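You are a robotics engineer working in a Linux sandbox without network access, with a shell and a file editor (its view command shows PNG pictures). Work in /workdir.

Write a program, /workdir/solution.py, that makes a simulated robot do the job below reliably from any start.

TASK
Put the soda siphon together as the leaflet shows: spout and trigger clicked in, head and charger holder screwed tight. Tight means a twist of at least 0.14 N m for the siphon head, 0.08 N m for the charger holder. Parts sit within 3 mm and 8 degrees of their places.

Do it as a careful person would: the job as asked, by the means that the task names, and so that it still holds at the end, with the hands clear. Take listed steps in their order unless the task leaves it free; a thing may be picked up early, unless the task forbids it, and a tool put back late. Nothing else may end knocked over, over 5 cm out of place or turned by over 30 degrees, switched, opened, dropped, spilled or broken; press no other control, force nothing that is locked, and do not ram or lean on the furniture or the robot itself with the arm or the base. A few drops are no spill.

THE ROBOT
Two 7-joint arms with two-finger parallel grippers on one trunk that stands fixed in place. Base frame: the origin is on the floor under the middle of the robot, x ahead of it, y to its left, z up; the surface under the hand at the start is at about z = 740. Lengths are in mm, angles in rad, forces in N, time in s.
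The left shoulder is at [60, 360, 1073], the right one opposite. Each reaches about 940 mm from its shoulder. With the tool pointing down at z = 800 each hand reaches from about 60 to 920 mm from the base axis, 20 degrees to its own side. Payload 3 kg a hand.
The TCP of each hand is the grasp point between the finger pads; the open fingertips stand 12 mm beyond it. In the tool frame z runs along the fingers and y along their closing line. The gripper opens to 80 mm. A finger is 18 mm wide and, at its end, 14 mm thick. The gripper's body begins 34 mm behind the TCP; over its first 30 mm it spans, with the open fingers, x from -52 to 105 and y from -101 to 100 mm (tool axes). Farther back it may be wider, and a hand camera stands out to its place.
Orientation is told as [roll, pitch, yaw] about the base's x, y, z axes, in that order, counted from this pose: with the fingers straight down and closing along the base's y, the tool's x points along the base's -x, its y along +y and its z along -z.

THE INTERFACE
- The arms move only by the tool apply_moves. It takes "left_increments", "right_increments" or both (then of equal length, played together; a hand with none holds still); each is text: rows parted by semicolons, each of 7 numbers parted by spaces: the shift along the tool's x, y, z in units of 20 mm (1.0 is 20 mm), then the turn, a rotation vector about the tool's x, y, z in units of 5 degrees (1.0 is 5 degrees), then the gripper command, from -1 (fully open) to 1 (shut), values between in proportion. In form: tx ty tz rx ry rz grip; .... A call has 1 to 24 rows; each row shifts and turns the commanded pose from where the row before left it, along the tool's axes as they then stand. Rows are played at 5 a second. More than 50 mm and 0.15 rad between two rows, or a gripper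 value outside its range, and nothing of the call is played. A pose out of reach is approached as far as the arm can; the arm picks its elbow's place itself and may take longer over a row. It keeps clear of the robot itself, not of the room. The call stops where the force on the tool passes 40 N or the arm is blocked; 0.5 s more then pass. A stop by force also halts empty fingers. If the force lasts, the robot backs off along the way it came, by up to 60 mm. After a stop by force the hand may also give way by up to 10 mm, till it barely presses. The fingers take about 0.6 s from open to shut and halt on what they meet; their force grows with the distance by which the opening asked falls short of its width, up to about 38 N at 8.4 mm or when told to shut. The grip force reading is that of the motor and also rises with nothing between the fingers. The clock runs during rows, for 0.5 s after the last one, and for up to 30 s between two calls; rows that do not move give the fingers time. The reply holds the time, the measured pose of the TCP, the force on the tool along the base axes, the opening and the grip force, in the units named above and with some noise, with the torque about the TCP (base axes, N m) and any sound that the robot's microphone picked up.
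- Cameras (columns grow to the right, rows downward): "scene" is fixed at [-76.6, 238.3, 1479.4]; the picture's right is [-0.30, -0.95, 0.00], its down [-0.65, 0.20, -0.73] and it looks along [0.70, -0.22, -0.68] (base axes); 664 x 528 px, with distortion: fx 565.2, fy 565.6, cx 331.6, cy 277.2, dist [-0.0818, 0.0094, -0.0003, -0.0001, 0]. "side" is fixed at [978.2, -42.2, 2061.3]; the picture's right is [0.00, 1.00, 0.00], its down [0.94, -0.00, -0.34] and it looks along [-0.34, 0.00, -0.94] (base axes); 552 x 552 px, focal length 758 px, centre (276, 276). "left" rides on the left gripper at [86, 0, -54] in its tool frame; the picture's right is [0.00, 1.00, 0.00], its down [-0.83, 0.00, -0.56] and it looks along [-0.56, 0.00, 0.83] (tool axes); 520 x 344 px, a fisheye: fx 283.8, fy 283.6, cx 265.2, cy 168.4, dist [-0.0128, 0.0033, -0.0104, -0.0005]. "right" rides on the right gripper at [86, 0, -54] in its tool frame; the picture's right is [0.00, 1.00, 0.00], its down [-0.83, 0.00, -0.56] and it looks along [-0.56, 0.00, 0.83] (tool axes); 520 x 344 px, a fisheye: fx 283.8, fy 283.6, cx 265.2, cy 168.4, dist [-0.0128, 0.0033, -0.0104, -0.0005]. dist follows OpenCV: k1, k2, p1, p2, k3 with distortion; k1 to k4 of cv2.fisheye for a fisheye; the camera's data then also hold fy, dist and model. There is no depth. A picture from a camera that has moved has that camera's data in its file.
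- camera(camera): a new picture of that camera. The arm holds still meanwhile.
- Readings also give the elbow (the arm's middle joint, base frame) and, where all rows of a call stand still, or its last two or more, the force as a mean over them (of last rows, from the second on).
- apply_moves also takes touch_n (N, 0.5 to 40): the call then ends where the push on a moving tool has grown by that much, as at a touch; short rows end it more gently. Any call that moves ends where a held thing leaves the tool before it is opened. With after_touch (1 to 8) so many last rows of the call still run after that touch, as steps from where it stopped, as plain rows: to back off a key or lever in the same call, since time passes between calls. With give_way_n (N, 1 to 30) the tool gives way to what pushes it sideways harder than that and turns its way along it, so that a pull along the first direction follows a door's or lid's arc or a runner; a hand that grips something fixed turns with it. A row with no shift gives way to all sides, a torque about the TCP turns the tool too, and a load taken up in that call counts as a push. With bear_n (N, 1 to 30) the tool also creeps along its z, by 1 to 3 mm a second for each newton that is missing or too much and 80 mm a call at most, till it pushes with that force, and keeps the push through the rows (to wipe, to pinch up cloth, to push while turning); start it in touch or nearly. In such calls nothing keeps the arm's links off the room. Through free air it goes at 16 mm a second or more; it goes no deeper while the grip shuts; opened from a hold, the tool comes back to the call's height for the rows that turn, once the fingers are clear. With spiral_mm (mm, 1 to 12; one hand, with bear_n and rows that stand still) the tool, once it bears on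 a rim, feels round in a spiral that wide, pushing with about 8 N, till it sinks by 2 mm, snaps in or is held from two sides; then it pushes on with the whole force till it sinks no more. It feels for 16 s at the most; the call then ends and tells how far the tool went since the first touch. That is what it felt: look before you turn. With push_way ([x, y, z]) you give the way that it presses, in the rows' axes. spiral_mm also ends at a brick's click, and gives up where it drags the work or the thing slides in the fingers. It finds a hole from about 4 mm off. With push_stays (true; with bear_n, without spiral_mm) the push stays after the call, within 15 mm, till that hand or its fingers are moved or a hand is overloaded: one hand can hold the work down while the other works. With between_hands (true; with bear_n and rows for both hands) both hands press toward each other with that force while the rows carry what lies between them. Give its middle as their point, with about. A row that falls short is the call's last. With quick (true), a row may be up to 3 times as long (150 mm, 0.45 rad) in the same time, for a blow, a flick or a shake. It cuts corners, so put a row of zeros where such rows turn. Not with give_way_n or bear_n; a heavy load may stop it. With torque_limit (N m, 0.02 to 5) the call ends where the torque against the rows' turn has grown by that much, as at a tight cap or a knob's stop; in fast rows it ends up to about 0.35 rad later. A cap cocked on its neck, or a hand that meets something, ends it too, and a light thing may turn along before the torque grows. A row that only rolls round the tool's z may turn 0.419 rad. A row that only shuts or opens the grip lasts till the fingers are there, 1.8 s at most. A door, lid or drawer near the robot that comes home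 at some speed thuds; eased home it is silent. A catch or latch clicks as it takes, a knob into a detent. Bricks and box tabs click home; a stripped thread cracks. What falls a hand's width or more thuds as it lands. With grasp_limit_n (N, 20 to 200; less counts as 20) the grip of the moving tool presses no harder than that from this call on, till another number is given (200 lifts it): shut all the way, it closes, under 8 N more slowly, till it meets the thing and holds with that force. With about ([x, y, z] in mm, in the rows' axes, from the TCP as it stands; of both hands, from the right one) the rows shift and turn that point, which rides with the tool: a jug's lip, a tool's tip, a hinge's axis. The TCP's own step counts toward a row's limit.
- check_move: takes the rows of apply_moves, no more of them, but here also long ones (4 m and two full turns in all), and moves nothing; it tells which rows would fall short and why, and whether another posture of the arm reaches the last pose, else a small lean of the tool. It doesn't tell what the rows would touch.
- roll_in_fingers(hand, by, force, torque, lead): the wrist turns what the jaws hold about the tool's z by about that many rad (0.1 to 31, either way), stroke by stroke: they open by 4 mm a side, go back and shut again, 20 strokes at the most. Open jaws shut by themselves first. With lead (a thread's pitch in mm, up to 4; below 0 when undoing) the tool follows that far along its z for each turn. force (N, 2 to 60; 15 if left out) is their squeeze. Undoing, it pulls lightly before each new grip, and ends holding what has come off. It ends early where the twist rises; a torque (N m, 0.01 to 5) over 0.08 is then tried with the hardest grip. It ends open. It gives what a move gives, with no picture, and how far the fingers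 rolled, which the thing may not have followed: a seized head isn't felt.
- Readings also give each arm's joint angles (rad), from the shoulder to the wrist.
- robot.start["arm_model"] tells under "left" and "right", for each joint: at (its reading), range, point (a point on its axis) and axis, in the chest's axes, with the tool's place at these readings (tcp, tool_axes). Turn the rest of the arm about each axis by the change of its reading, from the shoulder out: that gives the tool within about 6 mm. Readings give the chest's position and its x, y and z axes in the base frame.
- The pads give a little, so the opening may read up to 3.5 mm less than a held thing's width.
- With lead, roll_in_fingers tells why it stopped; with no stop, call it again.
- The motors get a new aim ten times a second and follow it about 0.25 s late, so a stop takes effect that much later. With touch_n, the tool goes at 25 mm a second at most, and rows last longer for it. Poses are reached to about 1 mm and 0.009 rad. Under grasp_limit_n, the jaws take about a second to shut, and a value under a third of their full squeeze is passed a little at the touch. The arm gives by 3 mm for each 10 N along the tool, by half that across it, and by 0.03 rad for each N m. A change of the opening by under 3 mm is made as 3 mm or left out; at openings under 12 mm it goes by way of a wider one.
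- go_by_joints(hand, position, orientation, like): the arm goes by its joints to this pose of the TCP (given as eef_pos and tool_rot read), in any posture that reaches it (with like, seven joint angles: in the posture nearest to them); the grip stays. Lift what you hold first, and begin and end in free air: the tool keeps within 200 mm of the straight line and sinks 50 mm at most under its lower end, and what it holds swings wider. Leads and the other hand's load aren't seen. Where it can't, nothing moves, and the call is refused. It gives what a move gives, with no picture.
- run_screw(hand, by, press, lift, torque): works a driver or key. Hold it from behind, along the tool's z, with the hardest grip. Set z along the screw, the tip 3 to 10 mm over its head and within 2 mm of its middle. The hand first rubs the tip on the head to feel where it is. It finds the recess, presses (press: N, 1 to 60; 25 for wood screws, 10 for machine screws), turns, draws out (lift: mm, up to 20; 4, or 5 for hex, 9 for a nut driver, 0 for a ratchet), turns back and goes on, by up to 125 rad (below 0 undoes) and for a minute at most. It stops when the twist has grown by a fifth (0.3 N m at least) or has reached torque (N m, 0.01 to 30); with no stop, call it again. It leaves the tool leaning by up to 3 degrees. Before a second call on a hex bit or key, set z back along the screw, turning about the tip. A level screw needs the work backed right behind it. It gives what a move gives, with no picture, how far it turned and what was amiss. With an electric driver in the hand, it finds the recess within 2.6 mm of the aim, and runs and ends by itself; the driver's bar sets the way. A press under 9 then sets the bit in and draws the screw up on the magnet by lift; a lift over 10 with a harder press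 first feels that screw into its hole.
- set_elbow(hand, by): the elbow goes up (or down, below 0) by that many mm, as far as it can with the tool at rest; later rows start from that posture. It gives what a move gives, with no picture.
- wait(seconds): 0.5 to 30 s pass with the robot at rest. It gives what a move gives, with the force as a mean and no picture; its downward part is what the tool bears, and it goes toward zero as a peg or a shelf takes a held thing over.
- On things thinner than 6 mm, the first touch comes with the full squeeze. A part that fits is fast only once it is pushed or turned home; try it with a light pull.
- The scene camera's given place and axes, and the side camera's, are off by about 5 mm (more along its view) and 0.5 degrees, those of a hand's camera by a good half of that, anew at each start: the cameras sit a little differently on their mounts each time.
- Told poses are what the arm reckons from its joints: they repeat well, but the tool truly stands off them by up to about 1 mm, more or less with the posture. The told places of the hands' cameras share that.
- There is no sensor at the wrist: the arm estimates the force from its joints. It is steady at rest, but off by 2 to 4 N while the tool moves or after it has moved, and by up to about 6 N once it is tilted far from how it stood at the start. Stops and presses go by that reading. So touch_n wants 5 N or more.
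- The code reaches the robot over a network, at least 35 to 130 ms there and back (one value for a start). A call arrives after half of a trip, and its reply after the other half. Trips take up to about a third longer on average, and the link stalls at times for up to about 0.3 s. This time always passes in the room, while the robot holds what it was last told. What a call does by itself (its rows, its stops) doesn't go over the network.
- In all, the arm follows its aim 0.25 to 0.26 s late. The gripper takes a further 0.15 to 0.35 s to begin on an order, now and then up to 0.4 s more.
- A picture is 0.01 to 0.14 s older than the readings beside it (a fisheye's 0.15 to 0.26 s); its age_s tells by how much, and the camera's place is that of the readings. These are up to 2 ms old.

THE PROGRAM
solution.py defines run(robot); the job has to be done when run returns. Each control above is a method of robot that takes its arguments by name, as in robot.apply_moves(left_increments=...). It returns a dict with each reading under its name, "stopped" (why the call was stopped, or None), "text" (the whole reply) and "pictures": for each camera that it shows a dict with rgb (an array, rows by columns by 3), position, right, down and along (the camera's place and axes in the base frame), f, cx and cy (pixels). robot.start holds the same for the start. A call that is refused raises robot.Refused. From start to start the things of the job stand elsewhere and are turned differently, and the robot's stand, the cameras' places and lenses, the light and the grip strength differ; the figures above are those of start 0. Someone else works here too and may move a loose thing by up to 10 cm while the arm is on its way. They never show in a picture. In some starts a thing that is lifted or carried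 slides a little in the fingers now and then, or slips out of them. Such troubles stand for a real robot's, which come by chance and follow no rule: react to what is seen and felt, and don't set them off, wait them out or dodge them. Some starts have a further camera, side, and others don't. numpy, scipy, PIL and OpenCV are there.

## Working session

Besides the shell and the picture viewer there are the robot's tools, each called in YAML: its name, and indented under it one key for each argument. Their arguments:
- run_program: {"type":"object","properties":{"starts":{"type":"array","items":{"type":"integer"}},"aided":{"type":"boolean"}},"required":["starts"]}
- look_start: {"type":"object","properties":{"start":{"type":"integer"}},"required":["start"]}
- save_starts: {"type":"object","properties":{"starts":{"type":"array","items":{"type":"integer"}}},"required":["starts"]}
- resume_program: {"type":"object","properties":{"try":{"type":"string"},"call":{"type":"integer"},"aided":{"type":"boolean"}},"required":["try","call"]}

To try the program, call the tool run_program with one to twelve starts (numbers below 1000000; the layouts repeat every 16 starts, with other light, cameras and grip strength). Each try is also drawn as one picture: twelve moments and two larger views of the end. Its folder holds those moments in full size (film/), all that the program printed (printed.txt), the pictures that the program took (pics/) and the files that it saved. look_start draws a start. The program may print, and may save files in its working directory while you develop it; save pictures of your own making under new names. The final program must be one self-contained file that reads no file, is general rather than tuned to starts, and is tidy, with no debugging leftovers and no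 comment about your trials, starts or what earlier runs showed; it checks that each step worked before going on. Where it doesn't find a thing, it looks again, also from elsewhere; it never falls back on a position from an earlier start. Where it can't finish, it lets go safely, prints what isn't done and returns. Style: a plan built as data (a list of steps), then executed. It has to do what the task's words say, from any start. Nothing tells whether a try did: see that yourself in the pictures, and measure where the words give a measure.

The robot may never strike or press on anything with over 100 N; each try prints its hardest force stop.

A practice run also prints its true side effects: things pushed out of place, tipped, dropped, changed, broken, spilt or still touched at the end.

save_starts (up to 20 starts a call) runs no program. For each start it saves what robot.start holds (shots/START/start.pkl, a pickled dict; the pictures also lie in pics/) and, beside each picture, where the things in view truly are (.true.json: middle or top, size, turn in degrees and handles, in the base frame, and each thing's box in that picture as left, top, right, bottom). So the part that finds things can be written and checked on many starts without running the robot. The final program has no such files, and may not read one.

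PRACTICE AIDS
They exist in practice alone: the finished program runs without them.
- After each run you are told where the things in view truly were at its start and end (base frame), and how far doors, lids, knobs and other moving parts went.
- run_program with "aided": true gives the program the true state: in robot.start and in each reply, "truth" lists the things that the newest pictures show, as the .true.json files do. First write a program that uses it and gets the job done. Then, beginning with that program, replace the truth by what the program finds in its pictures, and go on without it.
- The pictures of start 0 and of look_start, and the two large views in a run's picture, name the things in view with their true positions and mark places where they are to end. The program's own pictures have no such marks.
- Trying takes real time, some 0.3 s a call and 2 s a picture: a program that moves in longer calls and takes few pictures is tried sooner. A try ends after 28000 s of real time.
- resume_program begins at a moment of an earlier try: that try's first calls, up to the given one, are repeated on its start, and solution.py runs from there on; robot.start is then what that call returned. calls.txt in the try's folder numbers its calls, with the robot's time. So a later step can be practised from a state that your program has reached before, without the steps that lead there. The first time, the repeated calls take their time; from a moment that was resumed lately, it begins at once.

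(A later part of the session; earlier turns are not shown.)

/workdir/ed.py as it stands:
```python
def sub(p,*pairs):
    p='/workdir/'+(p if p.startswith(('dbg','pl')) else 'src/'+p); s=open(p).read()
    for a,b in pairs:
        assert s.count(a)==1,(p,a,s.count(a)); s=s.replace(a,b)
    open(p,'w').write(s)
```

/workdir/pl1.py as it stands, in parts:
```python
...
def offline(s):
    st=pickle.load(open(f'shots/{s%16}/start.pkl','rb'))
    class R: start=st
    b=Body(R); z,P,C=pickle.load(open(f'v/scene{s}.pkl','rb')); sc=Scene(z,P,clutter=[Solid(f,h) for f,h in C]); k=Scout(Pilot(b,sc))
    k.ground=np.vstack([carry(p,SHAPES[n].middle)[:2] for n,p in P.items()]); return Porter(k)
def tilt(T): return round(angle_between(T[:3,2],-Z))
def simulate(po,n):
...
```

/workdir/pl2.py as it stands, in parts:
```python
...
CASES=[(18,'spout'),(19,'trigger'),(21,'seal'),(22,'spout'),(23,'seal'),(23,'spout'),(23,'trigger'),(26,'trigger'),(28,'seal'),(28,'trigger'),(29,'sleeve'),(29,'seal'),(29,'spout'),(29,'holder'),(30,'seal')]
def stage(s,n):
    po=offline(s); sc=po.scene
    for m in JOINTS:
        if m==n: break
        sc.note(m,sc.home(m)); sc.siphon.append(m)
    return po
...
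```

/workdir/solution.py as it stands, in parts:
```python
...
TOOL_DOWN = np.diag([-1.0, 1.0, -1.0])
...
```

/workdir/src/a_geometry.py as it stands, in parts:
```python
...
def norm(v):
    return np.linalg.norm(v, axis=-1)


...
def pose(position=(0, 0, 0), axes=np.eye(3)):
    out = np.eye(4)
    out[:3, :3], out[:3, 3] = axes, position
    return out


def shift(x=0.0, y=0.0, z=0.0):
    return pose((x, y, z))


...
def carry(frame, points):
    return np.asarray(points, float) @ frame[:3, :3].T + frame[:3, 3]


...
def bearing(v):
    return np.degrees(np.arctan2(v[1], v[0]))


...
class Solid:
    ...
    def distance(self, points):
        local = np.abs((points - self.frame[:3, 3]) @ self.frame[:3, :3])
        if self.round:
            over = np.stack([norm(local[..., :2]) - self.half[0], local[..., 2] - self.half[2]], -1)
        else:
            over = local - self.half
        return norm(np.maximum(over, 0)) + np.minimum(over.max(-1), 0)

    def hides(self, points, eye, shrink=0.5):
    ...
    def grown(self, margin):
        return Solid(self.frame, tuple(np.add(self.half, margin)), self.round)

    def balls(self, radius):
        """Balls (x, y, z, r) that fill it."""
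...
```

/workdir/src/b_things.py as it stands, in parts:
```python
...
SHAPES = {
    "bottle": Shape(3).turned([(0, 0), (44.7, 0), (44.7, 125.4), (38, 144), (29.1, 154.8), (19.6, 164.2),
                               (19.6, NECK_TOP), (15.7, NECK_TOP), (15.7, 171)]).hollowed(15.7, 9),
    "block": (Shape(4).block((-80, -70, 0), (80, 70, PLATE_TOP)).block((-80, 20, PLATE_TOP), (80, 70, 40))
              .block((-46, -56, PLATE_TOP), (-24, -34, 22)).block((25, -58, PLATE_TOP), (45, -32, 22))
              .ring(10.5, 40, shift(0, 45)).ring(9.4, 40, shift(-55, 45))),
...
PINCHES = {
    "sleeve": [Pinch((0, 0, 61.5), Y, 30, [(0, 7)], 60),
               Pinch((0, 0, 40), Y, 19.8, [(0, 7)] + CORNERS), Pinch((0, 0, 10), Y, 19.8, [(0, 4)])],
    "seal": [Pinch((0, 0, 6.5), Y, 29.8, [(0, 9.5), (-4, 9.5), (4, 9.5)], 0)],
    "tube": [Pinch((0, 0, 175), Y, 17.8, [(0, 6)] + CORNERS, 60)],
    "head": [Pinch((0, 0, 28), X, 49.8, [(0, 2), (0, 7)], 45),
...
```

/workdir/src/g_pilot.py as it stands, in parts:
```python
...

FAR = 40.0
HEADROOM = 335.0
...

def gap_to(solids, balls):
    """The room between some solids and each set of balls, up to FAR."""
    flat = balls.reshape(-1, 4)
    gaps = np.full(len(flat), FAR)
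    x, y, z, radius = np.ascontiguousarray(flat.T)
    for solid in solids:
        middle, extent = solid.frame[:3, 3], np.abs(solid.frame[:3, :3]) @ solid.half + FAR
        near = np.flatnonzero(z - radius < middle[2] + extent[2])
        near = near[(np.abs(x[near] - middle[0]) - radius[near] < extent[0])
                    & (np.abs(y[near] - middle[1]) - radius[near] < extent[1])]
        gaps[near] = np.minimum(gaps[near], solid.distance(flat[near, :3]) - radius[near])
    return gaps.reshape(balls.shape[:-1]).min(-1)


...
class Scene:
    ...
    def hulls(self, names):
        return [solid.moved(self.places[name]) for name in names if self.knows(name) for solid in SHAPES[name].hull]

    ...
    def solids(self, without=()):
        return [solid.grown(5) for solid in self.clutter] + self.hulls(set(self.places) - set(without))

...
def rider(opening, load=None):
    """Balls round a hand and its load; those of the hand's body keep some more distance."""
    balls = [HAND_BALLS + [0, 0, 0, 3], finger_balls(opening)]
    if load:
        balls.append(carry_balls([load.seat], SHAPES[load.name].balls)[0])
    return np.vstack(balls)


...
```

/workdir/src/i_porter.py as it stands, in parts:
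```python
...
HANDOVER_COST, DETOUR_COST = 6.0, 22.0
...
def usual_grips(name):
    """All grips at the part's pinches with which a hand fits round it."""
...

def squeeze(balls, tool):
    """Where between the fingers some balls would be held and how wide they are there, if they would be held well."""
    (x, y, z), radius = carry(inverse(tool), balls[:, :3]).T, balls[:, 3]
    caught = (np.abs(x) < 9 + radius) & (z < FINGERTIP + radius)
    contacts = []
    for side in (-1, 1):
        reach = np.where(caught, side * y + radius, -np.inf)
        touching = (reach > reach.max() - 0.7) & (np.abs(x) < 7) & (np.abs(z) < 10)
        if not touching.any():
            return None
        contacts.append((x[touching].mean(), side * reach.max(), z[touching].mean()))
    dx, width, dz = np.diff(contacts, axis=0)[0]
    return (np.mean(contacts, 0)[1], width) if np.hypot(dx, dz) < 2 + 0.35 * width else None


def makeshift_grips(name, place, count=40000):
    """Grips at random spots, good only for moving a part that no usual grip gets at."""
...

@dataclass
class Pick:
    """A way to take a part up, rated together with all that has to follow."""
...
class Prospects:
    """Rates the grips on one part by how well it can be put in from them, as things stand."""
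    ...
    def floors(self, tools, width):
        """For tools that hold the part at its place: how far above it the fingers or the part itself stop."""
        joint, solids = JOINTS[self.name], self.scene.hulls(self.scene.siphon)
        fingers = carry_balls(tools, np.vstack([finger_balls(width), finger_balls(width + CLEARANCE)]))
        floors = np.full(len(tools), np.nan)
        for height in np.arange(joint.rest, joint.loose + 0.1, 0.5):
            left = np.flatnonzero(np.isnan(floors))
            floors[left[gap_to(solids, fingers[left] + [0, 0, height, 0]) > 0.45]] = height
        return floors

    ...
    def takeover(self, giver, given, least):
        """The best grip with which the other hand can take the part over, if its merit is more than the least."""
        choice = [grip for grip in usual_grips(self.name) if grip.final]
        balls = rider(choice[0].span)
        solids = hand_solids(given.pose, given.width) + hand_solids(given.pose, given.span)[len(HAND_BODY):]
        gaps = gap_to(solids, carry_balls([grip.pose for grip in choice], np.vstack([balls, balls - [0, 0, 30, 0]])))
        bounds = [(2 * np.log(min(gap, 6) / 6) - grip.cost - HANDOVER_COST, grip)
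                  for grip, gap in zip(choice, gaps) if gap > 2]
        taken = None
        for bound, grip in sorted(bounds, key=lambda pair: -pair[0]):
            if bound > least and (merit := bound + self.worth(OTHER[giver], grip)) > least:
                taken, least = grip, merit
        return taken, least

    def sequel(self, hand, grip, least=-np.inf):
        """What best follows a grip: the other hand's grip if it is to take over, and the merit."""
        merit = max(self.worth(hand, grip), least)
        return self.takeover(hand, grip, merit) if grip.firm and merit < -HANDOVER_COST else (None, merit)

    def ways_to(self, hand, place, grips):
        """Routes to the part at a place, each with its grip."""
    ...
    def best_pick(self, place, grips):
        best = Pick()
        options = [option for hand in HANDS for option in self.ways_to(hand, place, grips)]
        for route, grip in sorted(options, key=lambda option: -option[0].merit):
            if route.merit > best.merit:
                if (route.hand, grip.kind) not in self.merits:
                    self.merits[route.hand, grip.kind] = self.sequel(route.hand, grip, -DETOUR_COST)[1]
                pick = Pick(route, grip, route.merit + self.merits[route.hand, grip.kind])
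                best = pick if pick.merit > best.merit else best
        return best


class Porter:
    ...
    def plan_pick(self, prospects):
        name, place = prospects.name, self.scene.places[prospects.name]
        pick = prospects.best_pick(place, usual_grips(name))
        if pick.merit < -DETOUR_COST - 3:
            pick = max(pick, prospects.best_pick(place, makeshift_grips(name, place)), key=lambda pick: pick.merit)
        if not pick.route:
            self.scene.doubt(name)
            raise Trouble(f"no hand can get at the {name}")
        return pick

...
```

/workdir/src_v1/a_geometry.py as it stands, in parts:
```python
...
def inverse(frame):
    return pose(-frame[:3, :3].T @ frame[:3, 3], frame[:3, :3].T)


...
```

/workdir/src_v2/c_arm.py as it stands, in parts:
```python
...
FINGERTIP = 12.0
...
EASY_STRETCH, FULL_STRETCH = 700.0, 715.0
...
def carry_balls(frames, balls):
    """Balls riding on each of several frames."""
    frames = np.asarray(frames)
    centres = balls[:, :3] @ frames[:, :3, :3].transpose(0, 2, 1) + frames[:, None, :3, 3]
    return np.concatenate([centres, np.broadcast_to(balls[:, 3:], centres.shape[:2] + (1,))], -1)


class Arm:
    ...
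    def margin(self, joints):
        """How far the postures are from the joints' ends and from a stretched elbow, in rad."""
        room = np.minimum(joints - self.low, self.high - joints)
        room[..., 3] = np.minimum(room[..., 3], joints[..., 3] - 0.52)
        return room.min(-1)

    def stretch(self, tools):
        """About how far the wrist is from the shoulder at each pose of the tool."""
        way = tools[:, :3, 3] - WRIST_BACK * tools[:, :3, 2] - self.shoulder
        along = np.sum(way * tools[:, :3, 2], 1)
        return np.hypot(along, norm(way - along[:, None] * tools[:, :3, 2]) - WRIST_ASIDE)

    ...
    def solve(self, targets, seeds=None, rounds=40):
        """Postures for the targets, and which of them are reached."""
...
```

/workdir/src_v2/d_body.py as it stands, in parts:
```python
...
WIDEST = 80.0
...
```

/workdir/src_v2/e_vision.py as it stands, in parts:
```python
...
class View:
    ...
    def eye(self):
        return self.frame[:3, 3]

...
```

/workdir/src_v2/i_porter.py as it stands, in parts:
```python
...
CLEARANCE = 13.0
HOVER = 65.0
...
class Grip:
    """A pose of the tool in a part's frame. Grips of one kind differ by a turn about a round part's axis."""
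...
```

```bash
cd /workdir && cat v/pl_a.txt v/pl_b.txt
```

```text
16 63 sle l15 w30 -3 [16s] >15 -3 | sea r0 w30 0 [10s] >0 -3 | tub l1 w18 -1 >0 -3 | hea l0 w50 0 >0 0 | spo l5 w8 -3 H >0 -1 | tri l4 w12 -0 H >0 -1 | cha r0 w18 0 >0 0 | hol r45 w30 -5 [17s] >45 -0
17 101 sle l0 w30 -0 [30s] >0 -3 | sea l0 w30 0 [9s] >0 -3 | tub l1 w18 -1 [9s] >0 -3 | hea l0 w50 0 >0 -0 | spo r20 w28 -1 DROP-8 r5 w8 -1 H >0 -1 | tri r16 w29 -4 DROP-8 r4 w12 -0 H >0 -1 | cha l0 w18 0 >0 0 | hol l0 w30 -0 [19s] H >0 -1
18 95 sle l0 w30 0 [32s] >0 -3 | sea l15 w30 -2 DROP-4 [9s] l0 w30 -0 [9s] >0 -3 | tub l1 w18 -1 >0 -3 | hea l15 w50 -2 >15 0 | spo NO HAND CAN GET AT THE SPOUT | tri l5 w12 -3 H >0 -1 | cha r0 w18 0 >0 0 | hol l0 w30 -0 [20s] H >0 -0
19 87 sle r0 w30 -0 >0 -3 | sea r30 w30 -3 DROP-4 [8s] l0 w30 -0 [9s] >0 -3 | tub r0 w18 -1 >0 -3 | hea l15 w50 -2 >15 -0 | spo l3 w8 -7 H >0 -1 | tri r15~ w8 -7 DROP-9 l4 w12 -0 H >0 -1 | cha r0 w18 -1 >0 0 | hol l45 w30 -5 [35s] >45 -0
20 84 sle l0 w30 0 [25s] >0 -3 | sea r0 w30 0 >0 -3 | tub l0 w18 -1 >0 -3 | hea l0 w50 0 >0 0 | spo l4 w8 -3 H >0 -1 | tri l4 w12 -4 H >0 -1 | cha l0 w18 -1 >0 0 | hol l45 w30 -4 [38s] >45 -0
21 77 sle r15 w30 -2 [14s] >15 -3 | sea r15 w30 -5 DROP-3 l0 w30 -0 >0 -3 | tub l0 w18 -1 >0 -3 | hea l0 w50 0 >0 -0 | spo l5 w8 -4 H >0 -1 | tri l4 w12 -0 H >0 -1 | cha r0 w18 0 >0 0 | hol l0 w30 -0 [31s] H >0 -0
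24 75 sle r15 w30 -2 [28s] >15 -3 | sea l0 w30 -0 >0 -3 | tub l0 w18 -1 >0 -3 | hea r30 w50 -4 >30 -0 | spo l16 w8 -3 DROP-8 [8s] r5 w8 -1 H >0 -1 | tri l4 w12 -2 H >0 -1 | cha l15 w18 -2 >15 0 | hol l30 w30 -9 [9s] >60 -0
25 69 sle l0 w30 -0 [32s] >0 -3 | sea l0 w30 -7 >0 -3 | tub r0 w18 -1 >0 -3 | hea r0 w50 0 >0 0 | spo l5 w8 -2 H >0 -1 | tri l2~ w8 -5 DROP-8 l4 w12 -0 H >0 -1 | cha l0 w18 0 >0 0 | hol r45 w30 -5 >45 -0
26 76 sle r0 w30 0 [35s] >0 -3 | sea r0 w30 -5 >0 -3 | tub r0 w18 -1 >0 -3 | hea r0 w50 -0 >0 -0 | spo r5 w8 -7 H >15 -1 | tri r15~ w8 -6 DROP-8 l4 w12 -0 H >0 -1 | cha r0 w18 0 >0 0 | hol r45 w30 -5 [16s] >45 -0
27 69 sle r15 w30 -2 [11s] >15 -3 | sea l0 w30 0 >0 -3 | tub l1 w18 -1 >0 -3 | hea l30 w13 -2 H >45 -0 | spo l10 w28 -1 DROP-9 l5 w8 -1 H >0 -1 | tri l4 w12 -6 H >0 -1 | cha l15 w18 -1 >15 0 | hol l30 w30 -5 [20s] >60 -0
28 88 sle r30 w30 -3 [22s] >30 -3 | sea l15 w30 -4 DROP-4 l0 w30 -1 >0 -3 | tub l0 w18 -1 >0 -3 | hea l45 w13 -3 H >30 -0 | spo r11 w8 -5 H >0 -1 | tri l3~ w8 -3 DROP-9 l4 w12 -1 H >0 -1 | cha l45 w18 -5 >45 0 | hol r45 w30 -5 [24s] >45 -0
29 108 sle r45 w30 -8 >45 -3 | sea r15 w30 -3 DROP-4 l0 w30 -0 >0 -3 | tub r0 w18 -1 >0 -3 | hea l0 w50 0 >0 -0 | spo NO HAND CAN GET AT THE SPOUT | tri r2~ w64 -3 DROP-9 l4 w12 -1 H >0 -1 | cha l0 w18 0 >0 0 | hol l43~ w32 -8 DROP-6 [32s] r0 w30 -0 [29s] H >0 -0
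30 62 sle l0 w30 -0 [25s] >0 -3 | sea l0 w30 -4 >0 -3 | tub l0 w18 -1 >0 -3 | hea r45 w16 -2 H >45 -0 | spo l5 w8 -3 H >0 -2 | tri l6 w12 -6 H >30 -2 | cha l0 w18 -1 >0 0 | hol r30 w30 -4 [23s] >60 -0
```

```bash
cd /workdir && sleep 100; tail -n 2 v/pl_a.txt; tail -n 1 v/pl_b.txt; cat > pf1.py <<'EOF'
from pl1 import *
import cProfile,pstats
po=offline(17)
for n in PINCHES: usual_grips(n)
pr=cProfile.Profile(); pr.enable(); print(simulate(po,'sleeve')); pr.disable()
pstats.Stats(pr).sort_stats('cumtime').print_stats(18)
EOF
OMP_NUM_THREADS=1 python3 pf1.py | cut -c1-150 | tail -n 26
```

```text
22 83 sle l0 w30 0 [20s] >0 -3 | sea r0 w30 0 >0 -3 | tub l0 w18 -1 >0 -3 | hea l0 w50 -0 >0 0 | spo r6~ w28 -3 DROP-9 r5 w8 -1 H >0 -1 | tri l2~ w56 -3 DROP-9 l4 w12 -2 H >0 -1 | cha l0 w18 0 >0 0 | hol l0 w30 -0 [21s] H >0 -0
23 76 sle r0 w30 -0 [8s] >0 -3 | sea l0 w30 -1 >0 -3 | tub r0 w18 -1 >0 -3 | hea l0 w50 0 >0 -0 | spo NO HAND CAN GET AT THE SPOUT | tri l0~ w64 -3 DROP-8 l4 w12 -1 H >0 -1 | cha l0 w18 0 >0 0 | hol l45 w30 -5 [39s] >45 -0
31 39 sle r15 w30 -2 >15 -3 | sea l0 w30 -1 >0 -3 | tub l0 w18 -1 >0 -3 | hea r45 w50 -5 >45 -0 | spo l5 w8 -2 H >0 -1 | tri r4 w12 -2 H >0 -1 | cha r0 w18 0 >0 0 | hol r30 w30 -1 [11s] H >0 -0
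         1127835 function calls in 28.134 seconds

   Ordered by: cumulative time
   List reduced from 216 to 18 due to restriction <18>

   ncalls  tottime  percall  cumtime  percall filename:lineno(function)
        1    0.000    0.000   28.135   28.135 /workdir/pl1.py:9(simulate)
        1    0.000    0.000   27.797   27.797 <string>:1662(plan_pick)
        1    0.002    0.002   27.797   27.797 <string>:1644(best_pick)
       43    0.002    0.000   25.129    0.584 <string>:1628(sequel)
     1025   10.102    0.010   24.927    0.024 <string>:1054(gap_to)
       32    0.075    0.002   21.290    0.665 <string>:1614(takeover)
    12805    4.627    0.000   14.034    0.001 <string>:112(distance)
    44794    7.573    0.000    7.573    0.000 {method 'reduce' of 'numpy.ufunc' objects}
       49    0.000    0.000    6.261    0.128 <string>:1609(worth)
       15    0.003    0.000    6.261    0.417 <string>:1594(way_in)
       19    0.204    0.011    4.908    0.258 <string>:1212(routes)
    15033    0.025    0.000    4.878    0.000 {method 'max' of 'numpy.ndarray' objects}
    23001    0.058    0.000    4.361    0.000 <string>:31(norm)
       15    0.139    0.009    4.306    0.287 <string>:1584(floors)
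      599    0.018    0.000    3.002    0.005 <string>:1633(ways_to)
       57    0.390    0.007    1.956    0.034 <string>:557(solve)
```

```bash
cd /workdir && cat > /tmp/e.py <<'EOF'
from ed import sub
sub('a_geometry.py',
("""    return np.linalg.norm(v, axis=-1)
""", """    return np.sqrt(np.einsum("...k,...k->...", v, v))
"""),
("""        local = np.abs((points - self.frame[:3, 3]) @ self.frame[:3, :3])
        if self.round:
            over = np.stack([norm(local[..., :2]) - self.half[0], local[..., 2] - self.half[2]], -1)
        else:
            over = local - self.half
        return norm(np.maximum(over, 0)) + np.minimum(over.max(-1), 0)
""", """        x, y, z = np.abs(np.tensordot(self.frame[:3, :3], points - self.frame[:3, 3], (0, -1)))
        across = [np.hypot(x, y) - self.half[0]] if self.round else [x - self.half[0], y - self.half[1]]
        over = np.array(across + [z - self.half[2]])
        return np.sqrt(np.sum(np.maximum(over, 0) ** 2, 0)) + np.minimum(over.max(0), 0)
"""))
sub('g_pilot.py',
("""def gap_to(solids, balls):
    \"\"\"The room between some solids and each set of balls, up to FAR.\"\"\"
    flat = balls.reshape(-1, 4)
    gaps = np.full(len(flat), FAR)
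""", """def gap_to(solids, balls, far=FAR):
    \"\"\"The room between some solids and each set of balls, up to a far one.\"\"\"
    flat = balls.reshape(-1, 4)
    gaps = np.full(len(flat), float(far))
"""),
("@ solid.half + FAR", "@ solid.half + far"),
("FAR = 40.0", "FAR = 25.0"))
sub('i_porter.py',
("gap_to(solids, fingers[left] + [0, 0, height, 0]) > 0.45", "gap_to(solids, fingers[left] + [0, 0, height, 0], 1) > 0.45"),
("np.vstack([balls, balls - [0, 0, 30, 0]])))", "np.vstack([balls, balls - [0, 0, 30, 0]])), 6)"),
("2 * np.log(min(gap, 6) / 6)", "2 * np.log(gap / 6)"),
("""        best = Pick()
        options = [option for hand in HANDS for option in self.ways_to(hand, place, grips)]
        for route, grip in sorted(options, key=lambda option: -option[0].merit):
            if route.merit > best.merit:
                if (route.hand, grip.kind) not in self.merits:
                    self.merits[route.hand, grip.kind] = self.sequel(route.hand, grip, -DETOUR_COST)[1]
                pick = Pick(route, grip, route.merit + self.merits[route.hand, grip.kind])
                best = pick if pick.merit > best.merit else best
        return best
""", """        best = Pick()
        hopes = [Pick(route, grip, route.merit - (0 if grip.final else HANDOVER_COST if grip.firm else DETOUR_COST))
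                 for hand in HANDS for route, grip in self.ways_to(hand, place, grips)]
        for hope in sorted(hopes, key=lambda hope: -hope.merit):
            if hope.merit > best.merit:
                if (key := (hope.route.hand, hope.grip.kind)) not in self.merits:
                    self.merits[key] = self.sequel(hope.route.hand, hope.grip, -DETOUR_COST)[1]
                if hope.route.merit + self.merits[key] > best.merit:
                    best = replace(hope, merit=hope.route.merit + self.merits[key])
        return best
"""))
EOF
python3 -c "exec(open('/tmp/e.py').read())"; sed -i 's/sc.note(m,sc.home(m)); sc.siphon.append(m)/sc.join(m,sc.home(m))/; s/^CASES=.*/CASES=[(18,"spout"),(23,"spout"),(29,"spout"),(22,"spout"),(22,"trigger"),(23,"trigger"),(29,"trigger"),(29,"holder")]/' pl2.py;  export OMP_NUM_THREADS=1; python3 pl1.py 17 & python3 pl2.py p v/cases_a.png; wait; cat pl6.py
```

```text
17 33 sle l0 w30 -0 >0 -3 | sea l0 w30 0 >0 -3 | tub l1 w18 -1 >0 -3 | hea l0 w50 0 >0 -0 | spo r20 w28 -1 DROP-8 r5 w8 -1 H >0 -1 | tri r16 w29 -4 DROP-8 r4 w12 -0 H >0 -1 | cha l0 w18 0 >0 0 | hol l0 w30 -0 H >0 -1
from pl2 import *
rng=np.random.default_rng(0)
for s,n in [(18,'spout'),(23,'spout')]:
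    po=stage(s,n); sc=po.scene; P=sc.places[n]; res=[]
    parts={m:sc.hulls([m]) for m in sc.places if m!=n}; parts['leaf']=[c.grown(5) for c in sc.clutter]
    h='right'; arm=po.body.arms[h]
    spots={'body':((0,0,8.3),17),'z':((0,-1,2.4),28.4),'tenon':((0,0,-6),9),'pipe':((0,20,11),8),'knee':((0,31.5,11),9),'end':((0,38,5),8)}
    for nm,(pt,_) in spots.items():
      for leanmax in (0,12):
        c=carry(P,pt); N=6000
        yaw=rng.uniform(-180,180,N); tl=rng.uniform(15,55,N); ln=rng.uniform(-leanmax,leanmax,N)
        T=np.array([pose(c)@turn(Z,a)@pose(axes=TOOL_DOWN)@turn(Y,b)@turn(X,l)@shift(rng.uniform(-7,7),0,-rng.uniform(5,10)) for a,b,l in zip(yaw,tl*rng.choice([-1,1],N),ln)])
        T=T[arm.stretch(T)<716]
        pts=carry(P,SHAPES[n].balls[:,:3]); rad=SHAPES[n].balls[:,3]
        out=[]
        for t in T:
            L=carry(inverse(t),pts); m=(np.abs(L[:,0])<9+rad)&(L[:,2]<12+rad)
            lo,hi=(L[m,1]-rad[m]).min(),(L[m,1]+rad[m]).max(); t=t@shift(y=(lo+hi)/2); w=hi-lo
            B=carry_balls([t],rider(w+10)); 
            if (B[...,2]-B[...,3]).min()<sc.table+0.5: continue
            gh={m:gap_to(S,B)[0] for m,S in parts.items()}; out.append((min(gh.values()),w,t,gh))
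        out.sort(key=lambda o:-o[0])
        for g,w,t,gh in out[:60]:
            q,ok=arm.solve([t]); gl=min(gap_to(S,arm.balls(q))[0] for S in parts.values())
            if ok[0] and gl>0 and arm.margin(q)[0]>0.02:
                print(s,nm,leanmax,'gap %.1f links %.0f w %.0f tilt %d yaw %d lean %.0f margin %.2f'%(g,gl,w,tilt(t),bearing(t[:3,2]),np.degrees(np.arcsin(t[2,1])),arm.margin(q)[0]),'line in part',(inverse(P)@t)[:3,1],flush=True); break
```

View /workdir/v/cases_a.png

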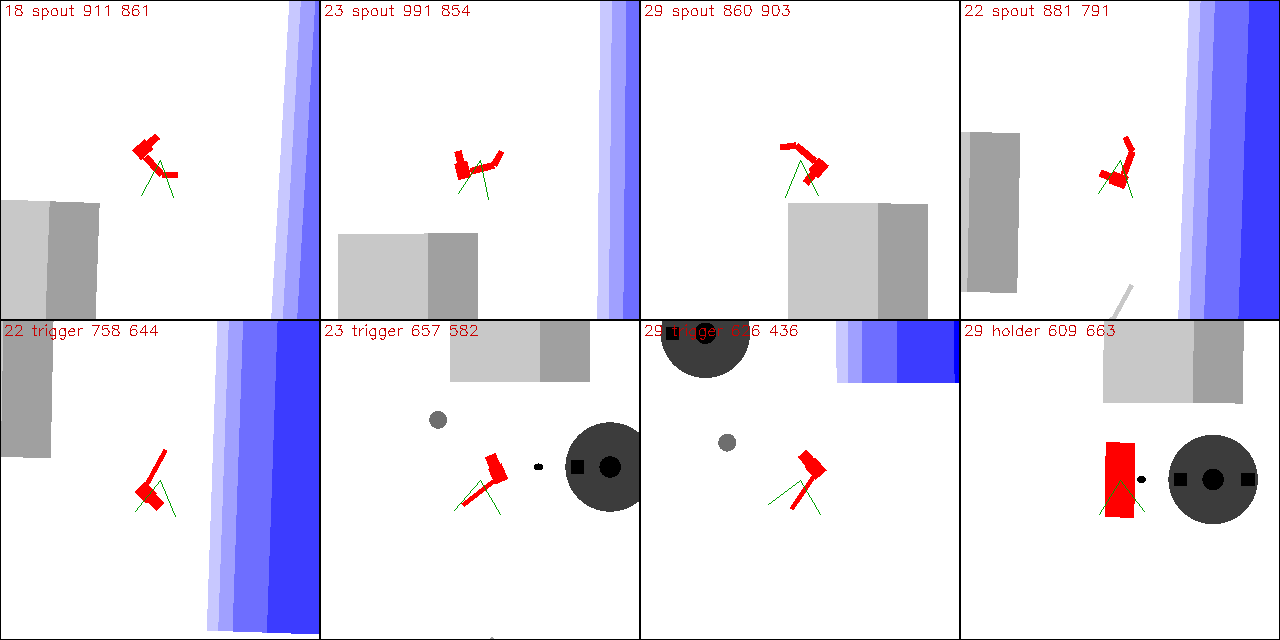

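```bash
cd /workdir && cat > pl7.py <<'EOF'
from pl2 import *
for s,n in CASES[:3]:
    po=stage(s,n); sc=po.scene; P=sc.places[n]; t=time.time()
    G=makeshift_grips(n,P); T=P@np.array([g.pose for g in G]); print(s,len(G),time.time()-t, carry(P,SHAPES[n].middle), sc.places['bottle'][:3,3])
    parts={m:sc.hulls([m]) for m in sc.places if m!=n}; parts['leaf']=[c.grown(5) for c in sc.clutter]
    for h,arm in po.body.arms.items():
        k=np.flatnonzero(arm.stretch(T)<FULL_STRETCH); print(h,'reach',len(k))
        if not len(k): continue
        B=[carry_balls([T[i]],rider(G[i].span)) for i in k]
        low=np.array([(b[...,2]-b[...,3]).min() for b in B])>sc.table+0.5; gap=np.array([gap_to(sc.solids([n]),b)[0] for b in B])
        k=k[low&(gap>0.5)]; print('  table',low.sum(),'gap',(gap>0.5).sum(),len(k))
        if not len(k): continue
        q,ok=arm.solve(T[k]); m=arm.margin(q); Lk=arm.balls(q)
        for i in np.flatnonzero(ok)[:12]:
            gl={a:round(gap_to(S,Lk[i])) for a,S in parts.items()}; hv=T[k[i]]@shift(z=-HOVER)
            print('   tilt',tilt(T[k[i]]),'yaw %.0f'%bearing(T[k[i]][:3,2]),'w',G[k[i]].width,'m %.2f'%m[i],{a:g for a,g in gl.items() if g<20},'hover stretch %.0f'%arm.stretch(hv[None])[0],'ok',ok.sum())
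EOF
OMP_NUM_THREADS=1 python3 pl7.py
```

```text
18 516 0.5707578659057617 [867.12 -61.49 744.82] [448.59 -77.35 739.94]
left reach 0
right reach 23
  table 2 gap 4 0
23 505 0.5779032707214355 [ 893.35 -175.78  745.83] [ 574.46 -194.07  739.7 ]
left reach 0
right reach 5
  table 3 gap 1 0
29 530 0.568793773651123 [863.06  52.38 746.  ] [583.52 -45.37 739.59]
left reach 6
  table 1 gap 4 0
right reach 6
  table 1 gap 0 0
```

```bash
cd /workdir && cat > /tmp/e.py <<'EOF'
import re
s=open('src/i_porter.py').read()
a=s.index('def squeeze('); b=s.index('@dataclass\nclass Pick')
s=s[:a]+'''def squeeze(balls, tools):
    """For each tool: where between its fingers some balls lie, how wide they are, and whether they would be held."""
    x, y, z, radius = np.moveaxis(carry_balls(inverse(tools), balls), -1, 0)
    caught = (np.abs(x) < 9 + radius) & (z < FINGERTIP + radius)
    contacts, held = [], True
    for side in (-1, 1):
        reach = np.where(caught, side * y + radius, -WIDEST)
        touching = (reach > reach.max(1, keepdims=True) - 0.7) & (np.abs(x) < 8) & (np.abs(z) < 10)
        count = np.maximum(touching.sum(1), 1)
        contacts.append(np.array([np.sum(x * touching, 1) / count, side * reach.max(1), np.sum(z * touching, 1) / count]))
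        held &= touching.any(1)
    dx, width, dz = contacts[1] - contacts[0]
    return contacts[0][1] + width / 2, width, held & (np.hypot(dx, dz) < 2 + 0.35 * width)


def makeshift_grips(name, place, arms, count=300000):
    """Grips at random spots, good only for moving a part that no usual grip gets at."""
    random, balls = np.random.default_rng(0), carry_balls([place], SHAPES[name].balls)[0]
    tools = np.tile(np.eye(4), (count, 1, 1))
    angles = random.uniform((0, -55, -8), (360, 55, 8), (count, 3))
    tools[:, :3, :3] = TOOL_DOWN @ Rotation.from_euler("ZYX", angles, degrees=True).as_matrix()
    pads = random.uniform((-8, 0, 3), (8, 0, 10), (count, 3))
    tools[:, :3, 3] = random.choice(balls[:, :3], count) - np.einsum("nab,nb->na", tools[:, :3, :3], pads)
    lowest = tools[:, 2, 3] + FINGERTIP * tools[:, 2, 2] - 8 * np.abs(tools[:, 2, 0]) - 20 * np.abs(tools[:, 2, 1])
    tools = tools[lowest > (balls[:, 2] - balls[:, 3]).min()]
    tools = tools[np.min([arm.stretch(tools) for arm in arms], 0) < FULL_STRETCH][:20000]
    middles, widths, held = squeeze(balls, tools)
    tools[:, :3, 3] += middles[:, None] * tools[:, :3, 1]
    tools, widths = inverse(place) @ tools[held][:3000], 4 * np.ceil(widths[held][:3000] / 4)
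    found = []
    for width in np.unique(widths[widths < WIDEST - CLEARANCE]):
        alike = tools[widths == width]
        gaps = gap_to(SHAPES[name].hull, carry_balls(alike, rider(width + CLEARANCE)), 2)
        found += [Grip(tool, width, cost=3, firm=False) for tool in alike[gaps > 1]]
    return found


'''+s[b:]
s=s.replace("""            pick = max(pick, prospects.best_pick(place, makeshift_grips(name, place)), key=lambda pick: pick.merit)
""","""            makeshift = prospects.best_pick(place, makeshift_grips(name, place, self.body.arms.values()))
            pick = makeshift if makeshift.merit > pick.merit else pick
""")
open('src/i_porter.py','w').write(s)
EOF
python3 /tmp/e.py; sed -i 's/makeshift_grips(n,P)/makeshift_grips(n,P,po.body.arms.values())/' pl7.py; OMP_NUM_THREADS=1 python3 pl7.py
```

```text
18 287 0.7931869029998779 [867.12 -61.49 744.82] [448.59 -77.35 739.94]
left reach 0
right reach 270
  table 60 gap 49 16
   tilt 25 yaw 45 w 8.0 m 0.07 {'leaf': -24} hover stretch 678 ok 6
   tilt 50 yaw 42 w 8.0 m 0.16 {'leaf': -79} hover stretch 631 ok 6
   tilt 39 yaw 49 w 8.0 m 0.03 {'leaf': -72} hover stretch 647 ok 6
   tilt 35 yaw 47 w 8.0 m 0.07 {'leaf': -57} hover stretch 655 ok 6
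   tilt 55 yaw 41 w 8.0 m 0.14 {'charger': 13, 'leaf': -89} hover stretch 628 ok 6
   tilt 50 yaw 55 w 32.0 m 0.11 {'leaf': -11} hover stretch 665 ok 6
23 198 0.6507456302642822 [ 893.35 -175.78  745.83] [ 574.46 -194.07  739.7 ]
left reach 0
right reach 196
  table 93 gap 40 25
   tilt 31 yaw 24 w 8.0 m 0.32 {'bottle': 17, 'tube': 6, 'head': -16, 'seal': 16} hover stretch 662 ok 25
   tilt 30 yaw 1 w 8.0 m 0.28 {'bottle': -6, 'tube': -11, 'head': -33, 'sleeve': 1, 'seal': -5} hover stretch 666 ok 25
   tilt 29 yaw 22 w 8.0 m 0.27 {'bottle': 15, 'tube': 4, 'head': -18, 'seal': 14} hover stretch 667 ok 25
   tilt 33 yaw -25 w 8.0 m 0.25 {'bottle': -20, 'tube': -21, 'head': -38, 'sleeve': -13, 'seal': -20} hover stretch 671 ok 25
   tilt 28 yaw 4 w 8.0 m 0.22 {'bottle': 3, 'tube': -5, 'head': -26, 'sleeve': 11, 'seal': 4} hover stretch 672 ok 25
   tilt 28 yaw 26 w 12.0 m 0.27 {'bottle': 16, 'tube': 8, 'head': -14, 'seal': 16} hover stretch 668 ok 25
   tilt 32 yaw 5 w 12.0 m 0.30 {'bottle': -11, 'tube': -17, 'head': -36, 'sleeve': -4, 'seal': -9} hover stretch 662 ok 25
   tilt 31 yaw 33 w 12.0 m 0.22 {'bottle': 18, 'tube': 12, 'head': -8, 'seal': 18} hover stretch 666 ok 25
   tilt 36 yaw 31 w 12.0 m 0.23 {'bottle': 7, 'tube': 2, 'head': -18, 'sleeve': 14, 'seal': 7} hover stretch 655 ok 25
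   tilt 29 yaw 39 w 12.0 m 0.11 {'tube': 16, 'head': -3} hover stretch 674 ok 25
   tilt 27 yaw 7 w 12.0 m 0.23 {'bottle': 6, 'tube': -3, 'head': -24, 'sleeve': 14, 'seal': 7} hover stretch 672 ok 25
   tilt 32 yaw -1 w 12.0 m 0.28 {'bottle': -12, 'tube': -16, 'head': -37, 'sleeve': -5, 'seal': -11} hover stretch 665 ok 25
29 253 0.6748001575469971 [863.06  52.38 746.  ] [583.52 -45.37 739.59]
left reach 116
  table 45 gap 61 19
   tilt 49 yaw -37 w 8.0 m 0.33 {} hover stretch 614 ok 19
   tilt 52 yaw -35 w 8.0 m 0.33 {'holder': 19} hover stretch 614 ok 19
   tilt 53 yaw -43 w 8.0 m 0.21 {} hover stretch 614 ok 19
   tilt 44 yaw -43 w 8.0 m 0.25 {} hover stretch 623 ok 19
   tilt 51 yaw -37 w 8.0 m 0.33 {} hover stretch 612 ok 19
   tilt 47 yaw -45 w 8.0 m 0.20 {} hover stretch 621 ok 19
   tilt 38 yaw -39 w 8.0 m 0.22 {} hover stretch 630 ok 19
   tilt 40 yaw -44 w 8.0 m 0.20 {} hover stretch 629 ok 19
   tilt 48 yaw -39 w 8.0 m 0.30 {} hover stretch 617 ok 19
   tilt 43 yaw -41 w 8.0 m 0.23 {} hover stretch 623 ok 19
   tilt 49 yaw -33 w 12.0 m 0.38 {} hover stretch 614 ok 19
   tilt 43 yaw -38 w 12.0 m 0.30 {} hover stretch 622 ok 19
right reach 89
  table 37 gap 0 0
```

```bash
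cd /workdir && cat > /tmp/e.py <<'EOF'
s=open('src/i_porter.py').read()
a=s.index('def squeeze('); b=s.index('def makeshift_grips')
s=s[:a]+'''def squeeze(balls, tools):
    """For each tool: where between its fingers some balls lie, how wide they are, and whether they would be held."""
    x, y, z, radius = np.moveaxis(carry_balls(inverse(tools), balls), -1, 0)
    between_pads, caught = (np.abs(x) < 8) & (np.abs(z) < 10), (np.abs(x) < 9 + radius) & (z < FINGERTIP + radius)
    contacts, held, rows = [], True, np.arange(len(tools))
    for side in (-1, 1):
        first = np.where(between_pads, side * y + radius, -np.inf).argmax(1)
        reach = np.where(caught, side * y + radius, -WIDEST).max(1)
        contacts.append(np.array([x[rows, first], side * reach, z[rows, first]]))
        held &= between_pads[rows, first] & (reach - (side * y + radius)[rows, first] < 2.5)
    dx, width, dz = contacts[1] - contacts[0]
    opposed, turns_along = np.hypot(dx, dz) < 2 + 0.35 * width, width < 16
    return contacts[0][1] + width / 2, width, held & (opposed | turns_along)


'''+s[b:]
open('src/i_porter.py','w').write(s)
EOF
python3 /tmp/e.py; cat > pl7.py <<'EOF'
from pl2 import *
for s,n,m0 in [(18,'spout','spout'),(18,'spout','sleeve'),(23,'spout','spout'),(23,'spout','head'),(23,'spout','tube'),(23,'spout','sleeve'),(29,'spout','spout')]:
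    po=stage(s,m0); sc=po.scene; P=sc.places[n]; t=time.time()
    G=makeshift_grips(n,P,po.body.arms.values()); T=P@np.array([g.pose for g in G]); 
    pr=Prospects(po.pilot,n); W=sorted([w for h in HANDS for w in pr.ways_to(h,P,G)],key=lambda w:-w[0].merit)
    print(s,m0,len(G),len(W),'%.1fs'%(time.time()-t))
    for r,g in W[:3]: print('    ',r.hand,'tilt',tilt(r.poses[-1]),'yaw %.0f'%bearing(r.poses[-1][:3,2]),'w',g.width,'merit %.1f'%r.merit,carry(g.pose,(0,0,8)))
EOF
OMP_NUM_THREADS=1 python3 pl7.py
```

```text
18 spout 439 3 1.4s
     right tilt 43 yaw 54 w 12.0 merit -8.7 [-5.36 22.99 11.31]
     right tilt 44 yaw 54 w 12.0 merit -10.4 [-5.67 23.59 11.18]
     right tilt 43 yaw 57 w 12.0 merit -10.5 [-5.76 22.91 11.1 ]
18 sleeve 439 3 1.2s
     right tilt 43 yaw 54 w 12.0 merit -8.7 [-5.36 22.99 11.31]
     right tilt 44 yaw 54 w 12.0 merit -10.4 [-5.67 23.59 11.18]
     right tilt 43 yaw 57 w 12.0 merit -10.5 [-5.76 22.91 11.1 ]
23 spout 415 0 1.0s
23 head 415 22 1.1s
     right tilt 30 yaw 29 w 12.0 merit -6.5 [ -3.3   -1.4  -10.35]
     right tilt 24 yaw 26 w 16.0 merit -6.5 [-1.24 -1.97 -0.59]
     right tilt 22 yaw 18 w 52.0 merit -6.6 [-1.9  17.99 -1.16]
23 tube 415 0 1.1s
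23 sleeve 415 0 1.0s
29 spout 396 24 1.1s
     left tilt 40 yaw -40 w 52.0 merit -7.8 [-3.29 18.2   7.98]
     left tilt 43 yaw -38 w 12.0 merit -7.9 [-5.8   0.2  -3.27]
     left tilt 32 yaw -50 w 52.0 merit -7.9 [-2.84 17.43  8.19]
```

```bash
cd /workdir && cat > pl8.py <<'EOF'
from pl2 import *
po=stage(18,'spout'); name='spout'; place=po.scene.places[name]; arms=po.body.arms.values(); count=300000
random, balls = np.random.default_rng(0), carry_balls([place], SHAPES[name].balls)[0]
print(len(balls), (balls[:,2]-balls[:,3]).min(), po.scene.table, np.unique(balls[:,3],return_counts=True), (balls[:,2]-po.scene.table).round(1))
tools = np.tile(np.eye(4), (count, 1, 1))
angles = random.uniform((0, -55, -8), (360, 55, 8), (count, 3))
tools[:, :3, :3] = TOOL_DOWN @ Rotation.from_euler("ZYX", angles, degrees=True).as_matrix()
pads = random.uniform((-8, 0, 3), (8, 0, 10), (count, 3))
tools[:, :3, 3] = random.choice(balls[:, :3], count) - np.einsum("nab,nb->na", tools[:, :3, :3], pads)
lowest = tools[:, 2, 3] + FINGERTIP * tools[:, 2, 2] - 8 * np.abs(tools[:, 2, 0]) - 20 * np.abs(tools[:, 2, 1])
tools = tools[lowest > (balls[:, 2] - balls[:, 3]).min()]; print(len(tools))
tools = tools[np.min([arm.stretch(tools) for arm in arms], 0) < FULL_STRETCH][:20000]; print(len(tools))
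print(squeeze(balls, tools)[2].sum())
EOF
OMP_NUM_THREADS=1 python3 pl8.py
```

```text
12 739.5567237911848 740.0452168814261 (array([3.5, 3.8, 6.6]), array([8, 2, 2])) [6.4 6.4 6.4 6.4 5.5 5.1 4.8 4.4 4.  3.5 3.3 3. ]
37279
2601
483
```

```bash
cd /workdir && cat > /tmp/e.py <<'EOF'
from ed import sub
sub('i_porter.py',
("""def makeshift_grips(name, place, arms, count=300000):""","""def makeshift_grips(name, place, arms, count=200000):"""),
("""    tools = np.tile(np.eye(4), (count, 1, 1))
    angles""","""    tools = np.tile(pose(balls[:, :3].mean(0)), (count, 1, 1))
    angles"""),
("""    pads = random.uniform((-8, 0, 3), (8, 0, 10), (count, 3))
""","""    in_reach = np.min([arm.stretch(tools) for arm in arms], 0) < FULL_STRETCH + 10
    tools = random.choice(tools[in_reach], count) if in_reach.any() else tools
    pads = random.uniform((-8, 0, 3), (8, 0, 10), (count, 3))
"""),
("""    tools = tools[lowest > (balls[:, 2] - balls[:, 3]).min()]
    tools = tools[np.min([arm.stretch(tools) for arm in arms], 0) < FULL_STRETCH][:20000]
""","""    tools = tools[lowest > (balls[:, 2] - balls[:, 3]).min() + 1][:20000]
"""))
EOF
python3 -c "exec(open('/tmp/e.py').read())"; OMP_NUM_THREADS=1 python3 pl7.py
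```

```text
18 spout 1938 3 1.6s
     right tilt 25 yaw 42 w 12.0 merit -7.2 [-3.94 22.96  9.94]
     right tilt 29 yaw 44 w 8.0 merit -7.6 [-4.09 18.68 10.97]
     right tilt 32 yaw 40 w 8.0 merit -11.2 [-4.23 21.38 10.96]
18 sleeve 1938 3 1.8s
     right tilt 25 yaw 42 w 12.0 merit -7.2 [-3.94 22.96  9.94]
     right tilt 29 yaw 44 w 8.0 merit -7.6 [-4.09 18.68 10.97]
     right tilt 32 yaw 40 w 8.0 merit -11.2 [-4.23 21.38 10.96]
23 spout 1056 1 1.4s
     right tilt 29 yaw 39 w 16.0 merit -9.9 [-3.29 -1.45  1.19]
23 head 1056 46 1.5s
     right tilt 33 yaw 34 w 12.0 merit -6.9 [ -2.89  -2.76 -13.87]
     right tilt 33 yaw 29 w 12.0 merit -7.0 [ -2.99  -1.14 -10.51]
     right tilt 30 yaw 40 w 12.0 merit -7.2 [ -3.21  -1.81 -11.23]
23 tube 1056 0 1.5s
23 sleeve 1056 0 1.2s
29 spout 575 51 1.3s
     left tilt 32 yaw -38 w 52.0 merit -5.7 [-3.46 18.2   7.68]
     left tilt 30 yaw -40 w 52.0 merit -6.2 [-3.66 18.62  9.63]
     left tilt 30 yaw -39 w 52.0 merit -6.8 [-4.53 18.61  9.41]
```

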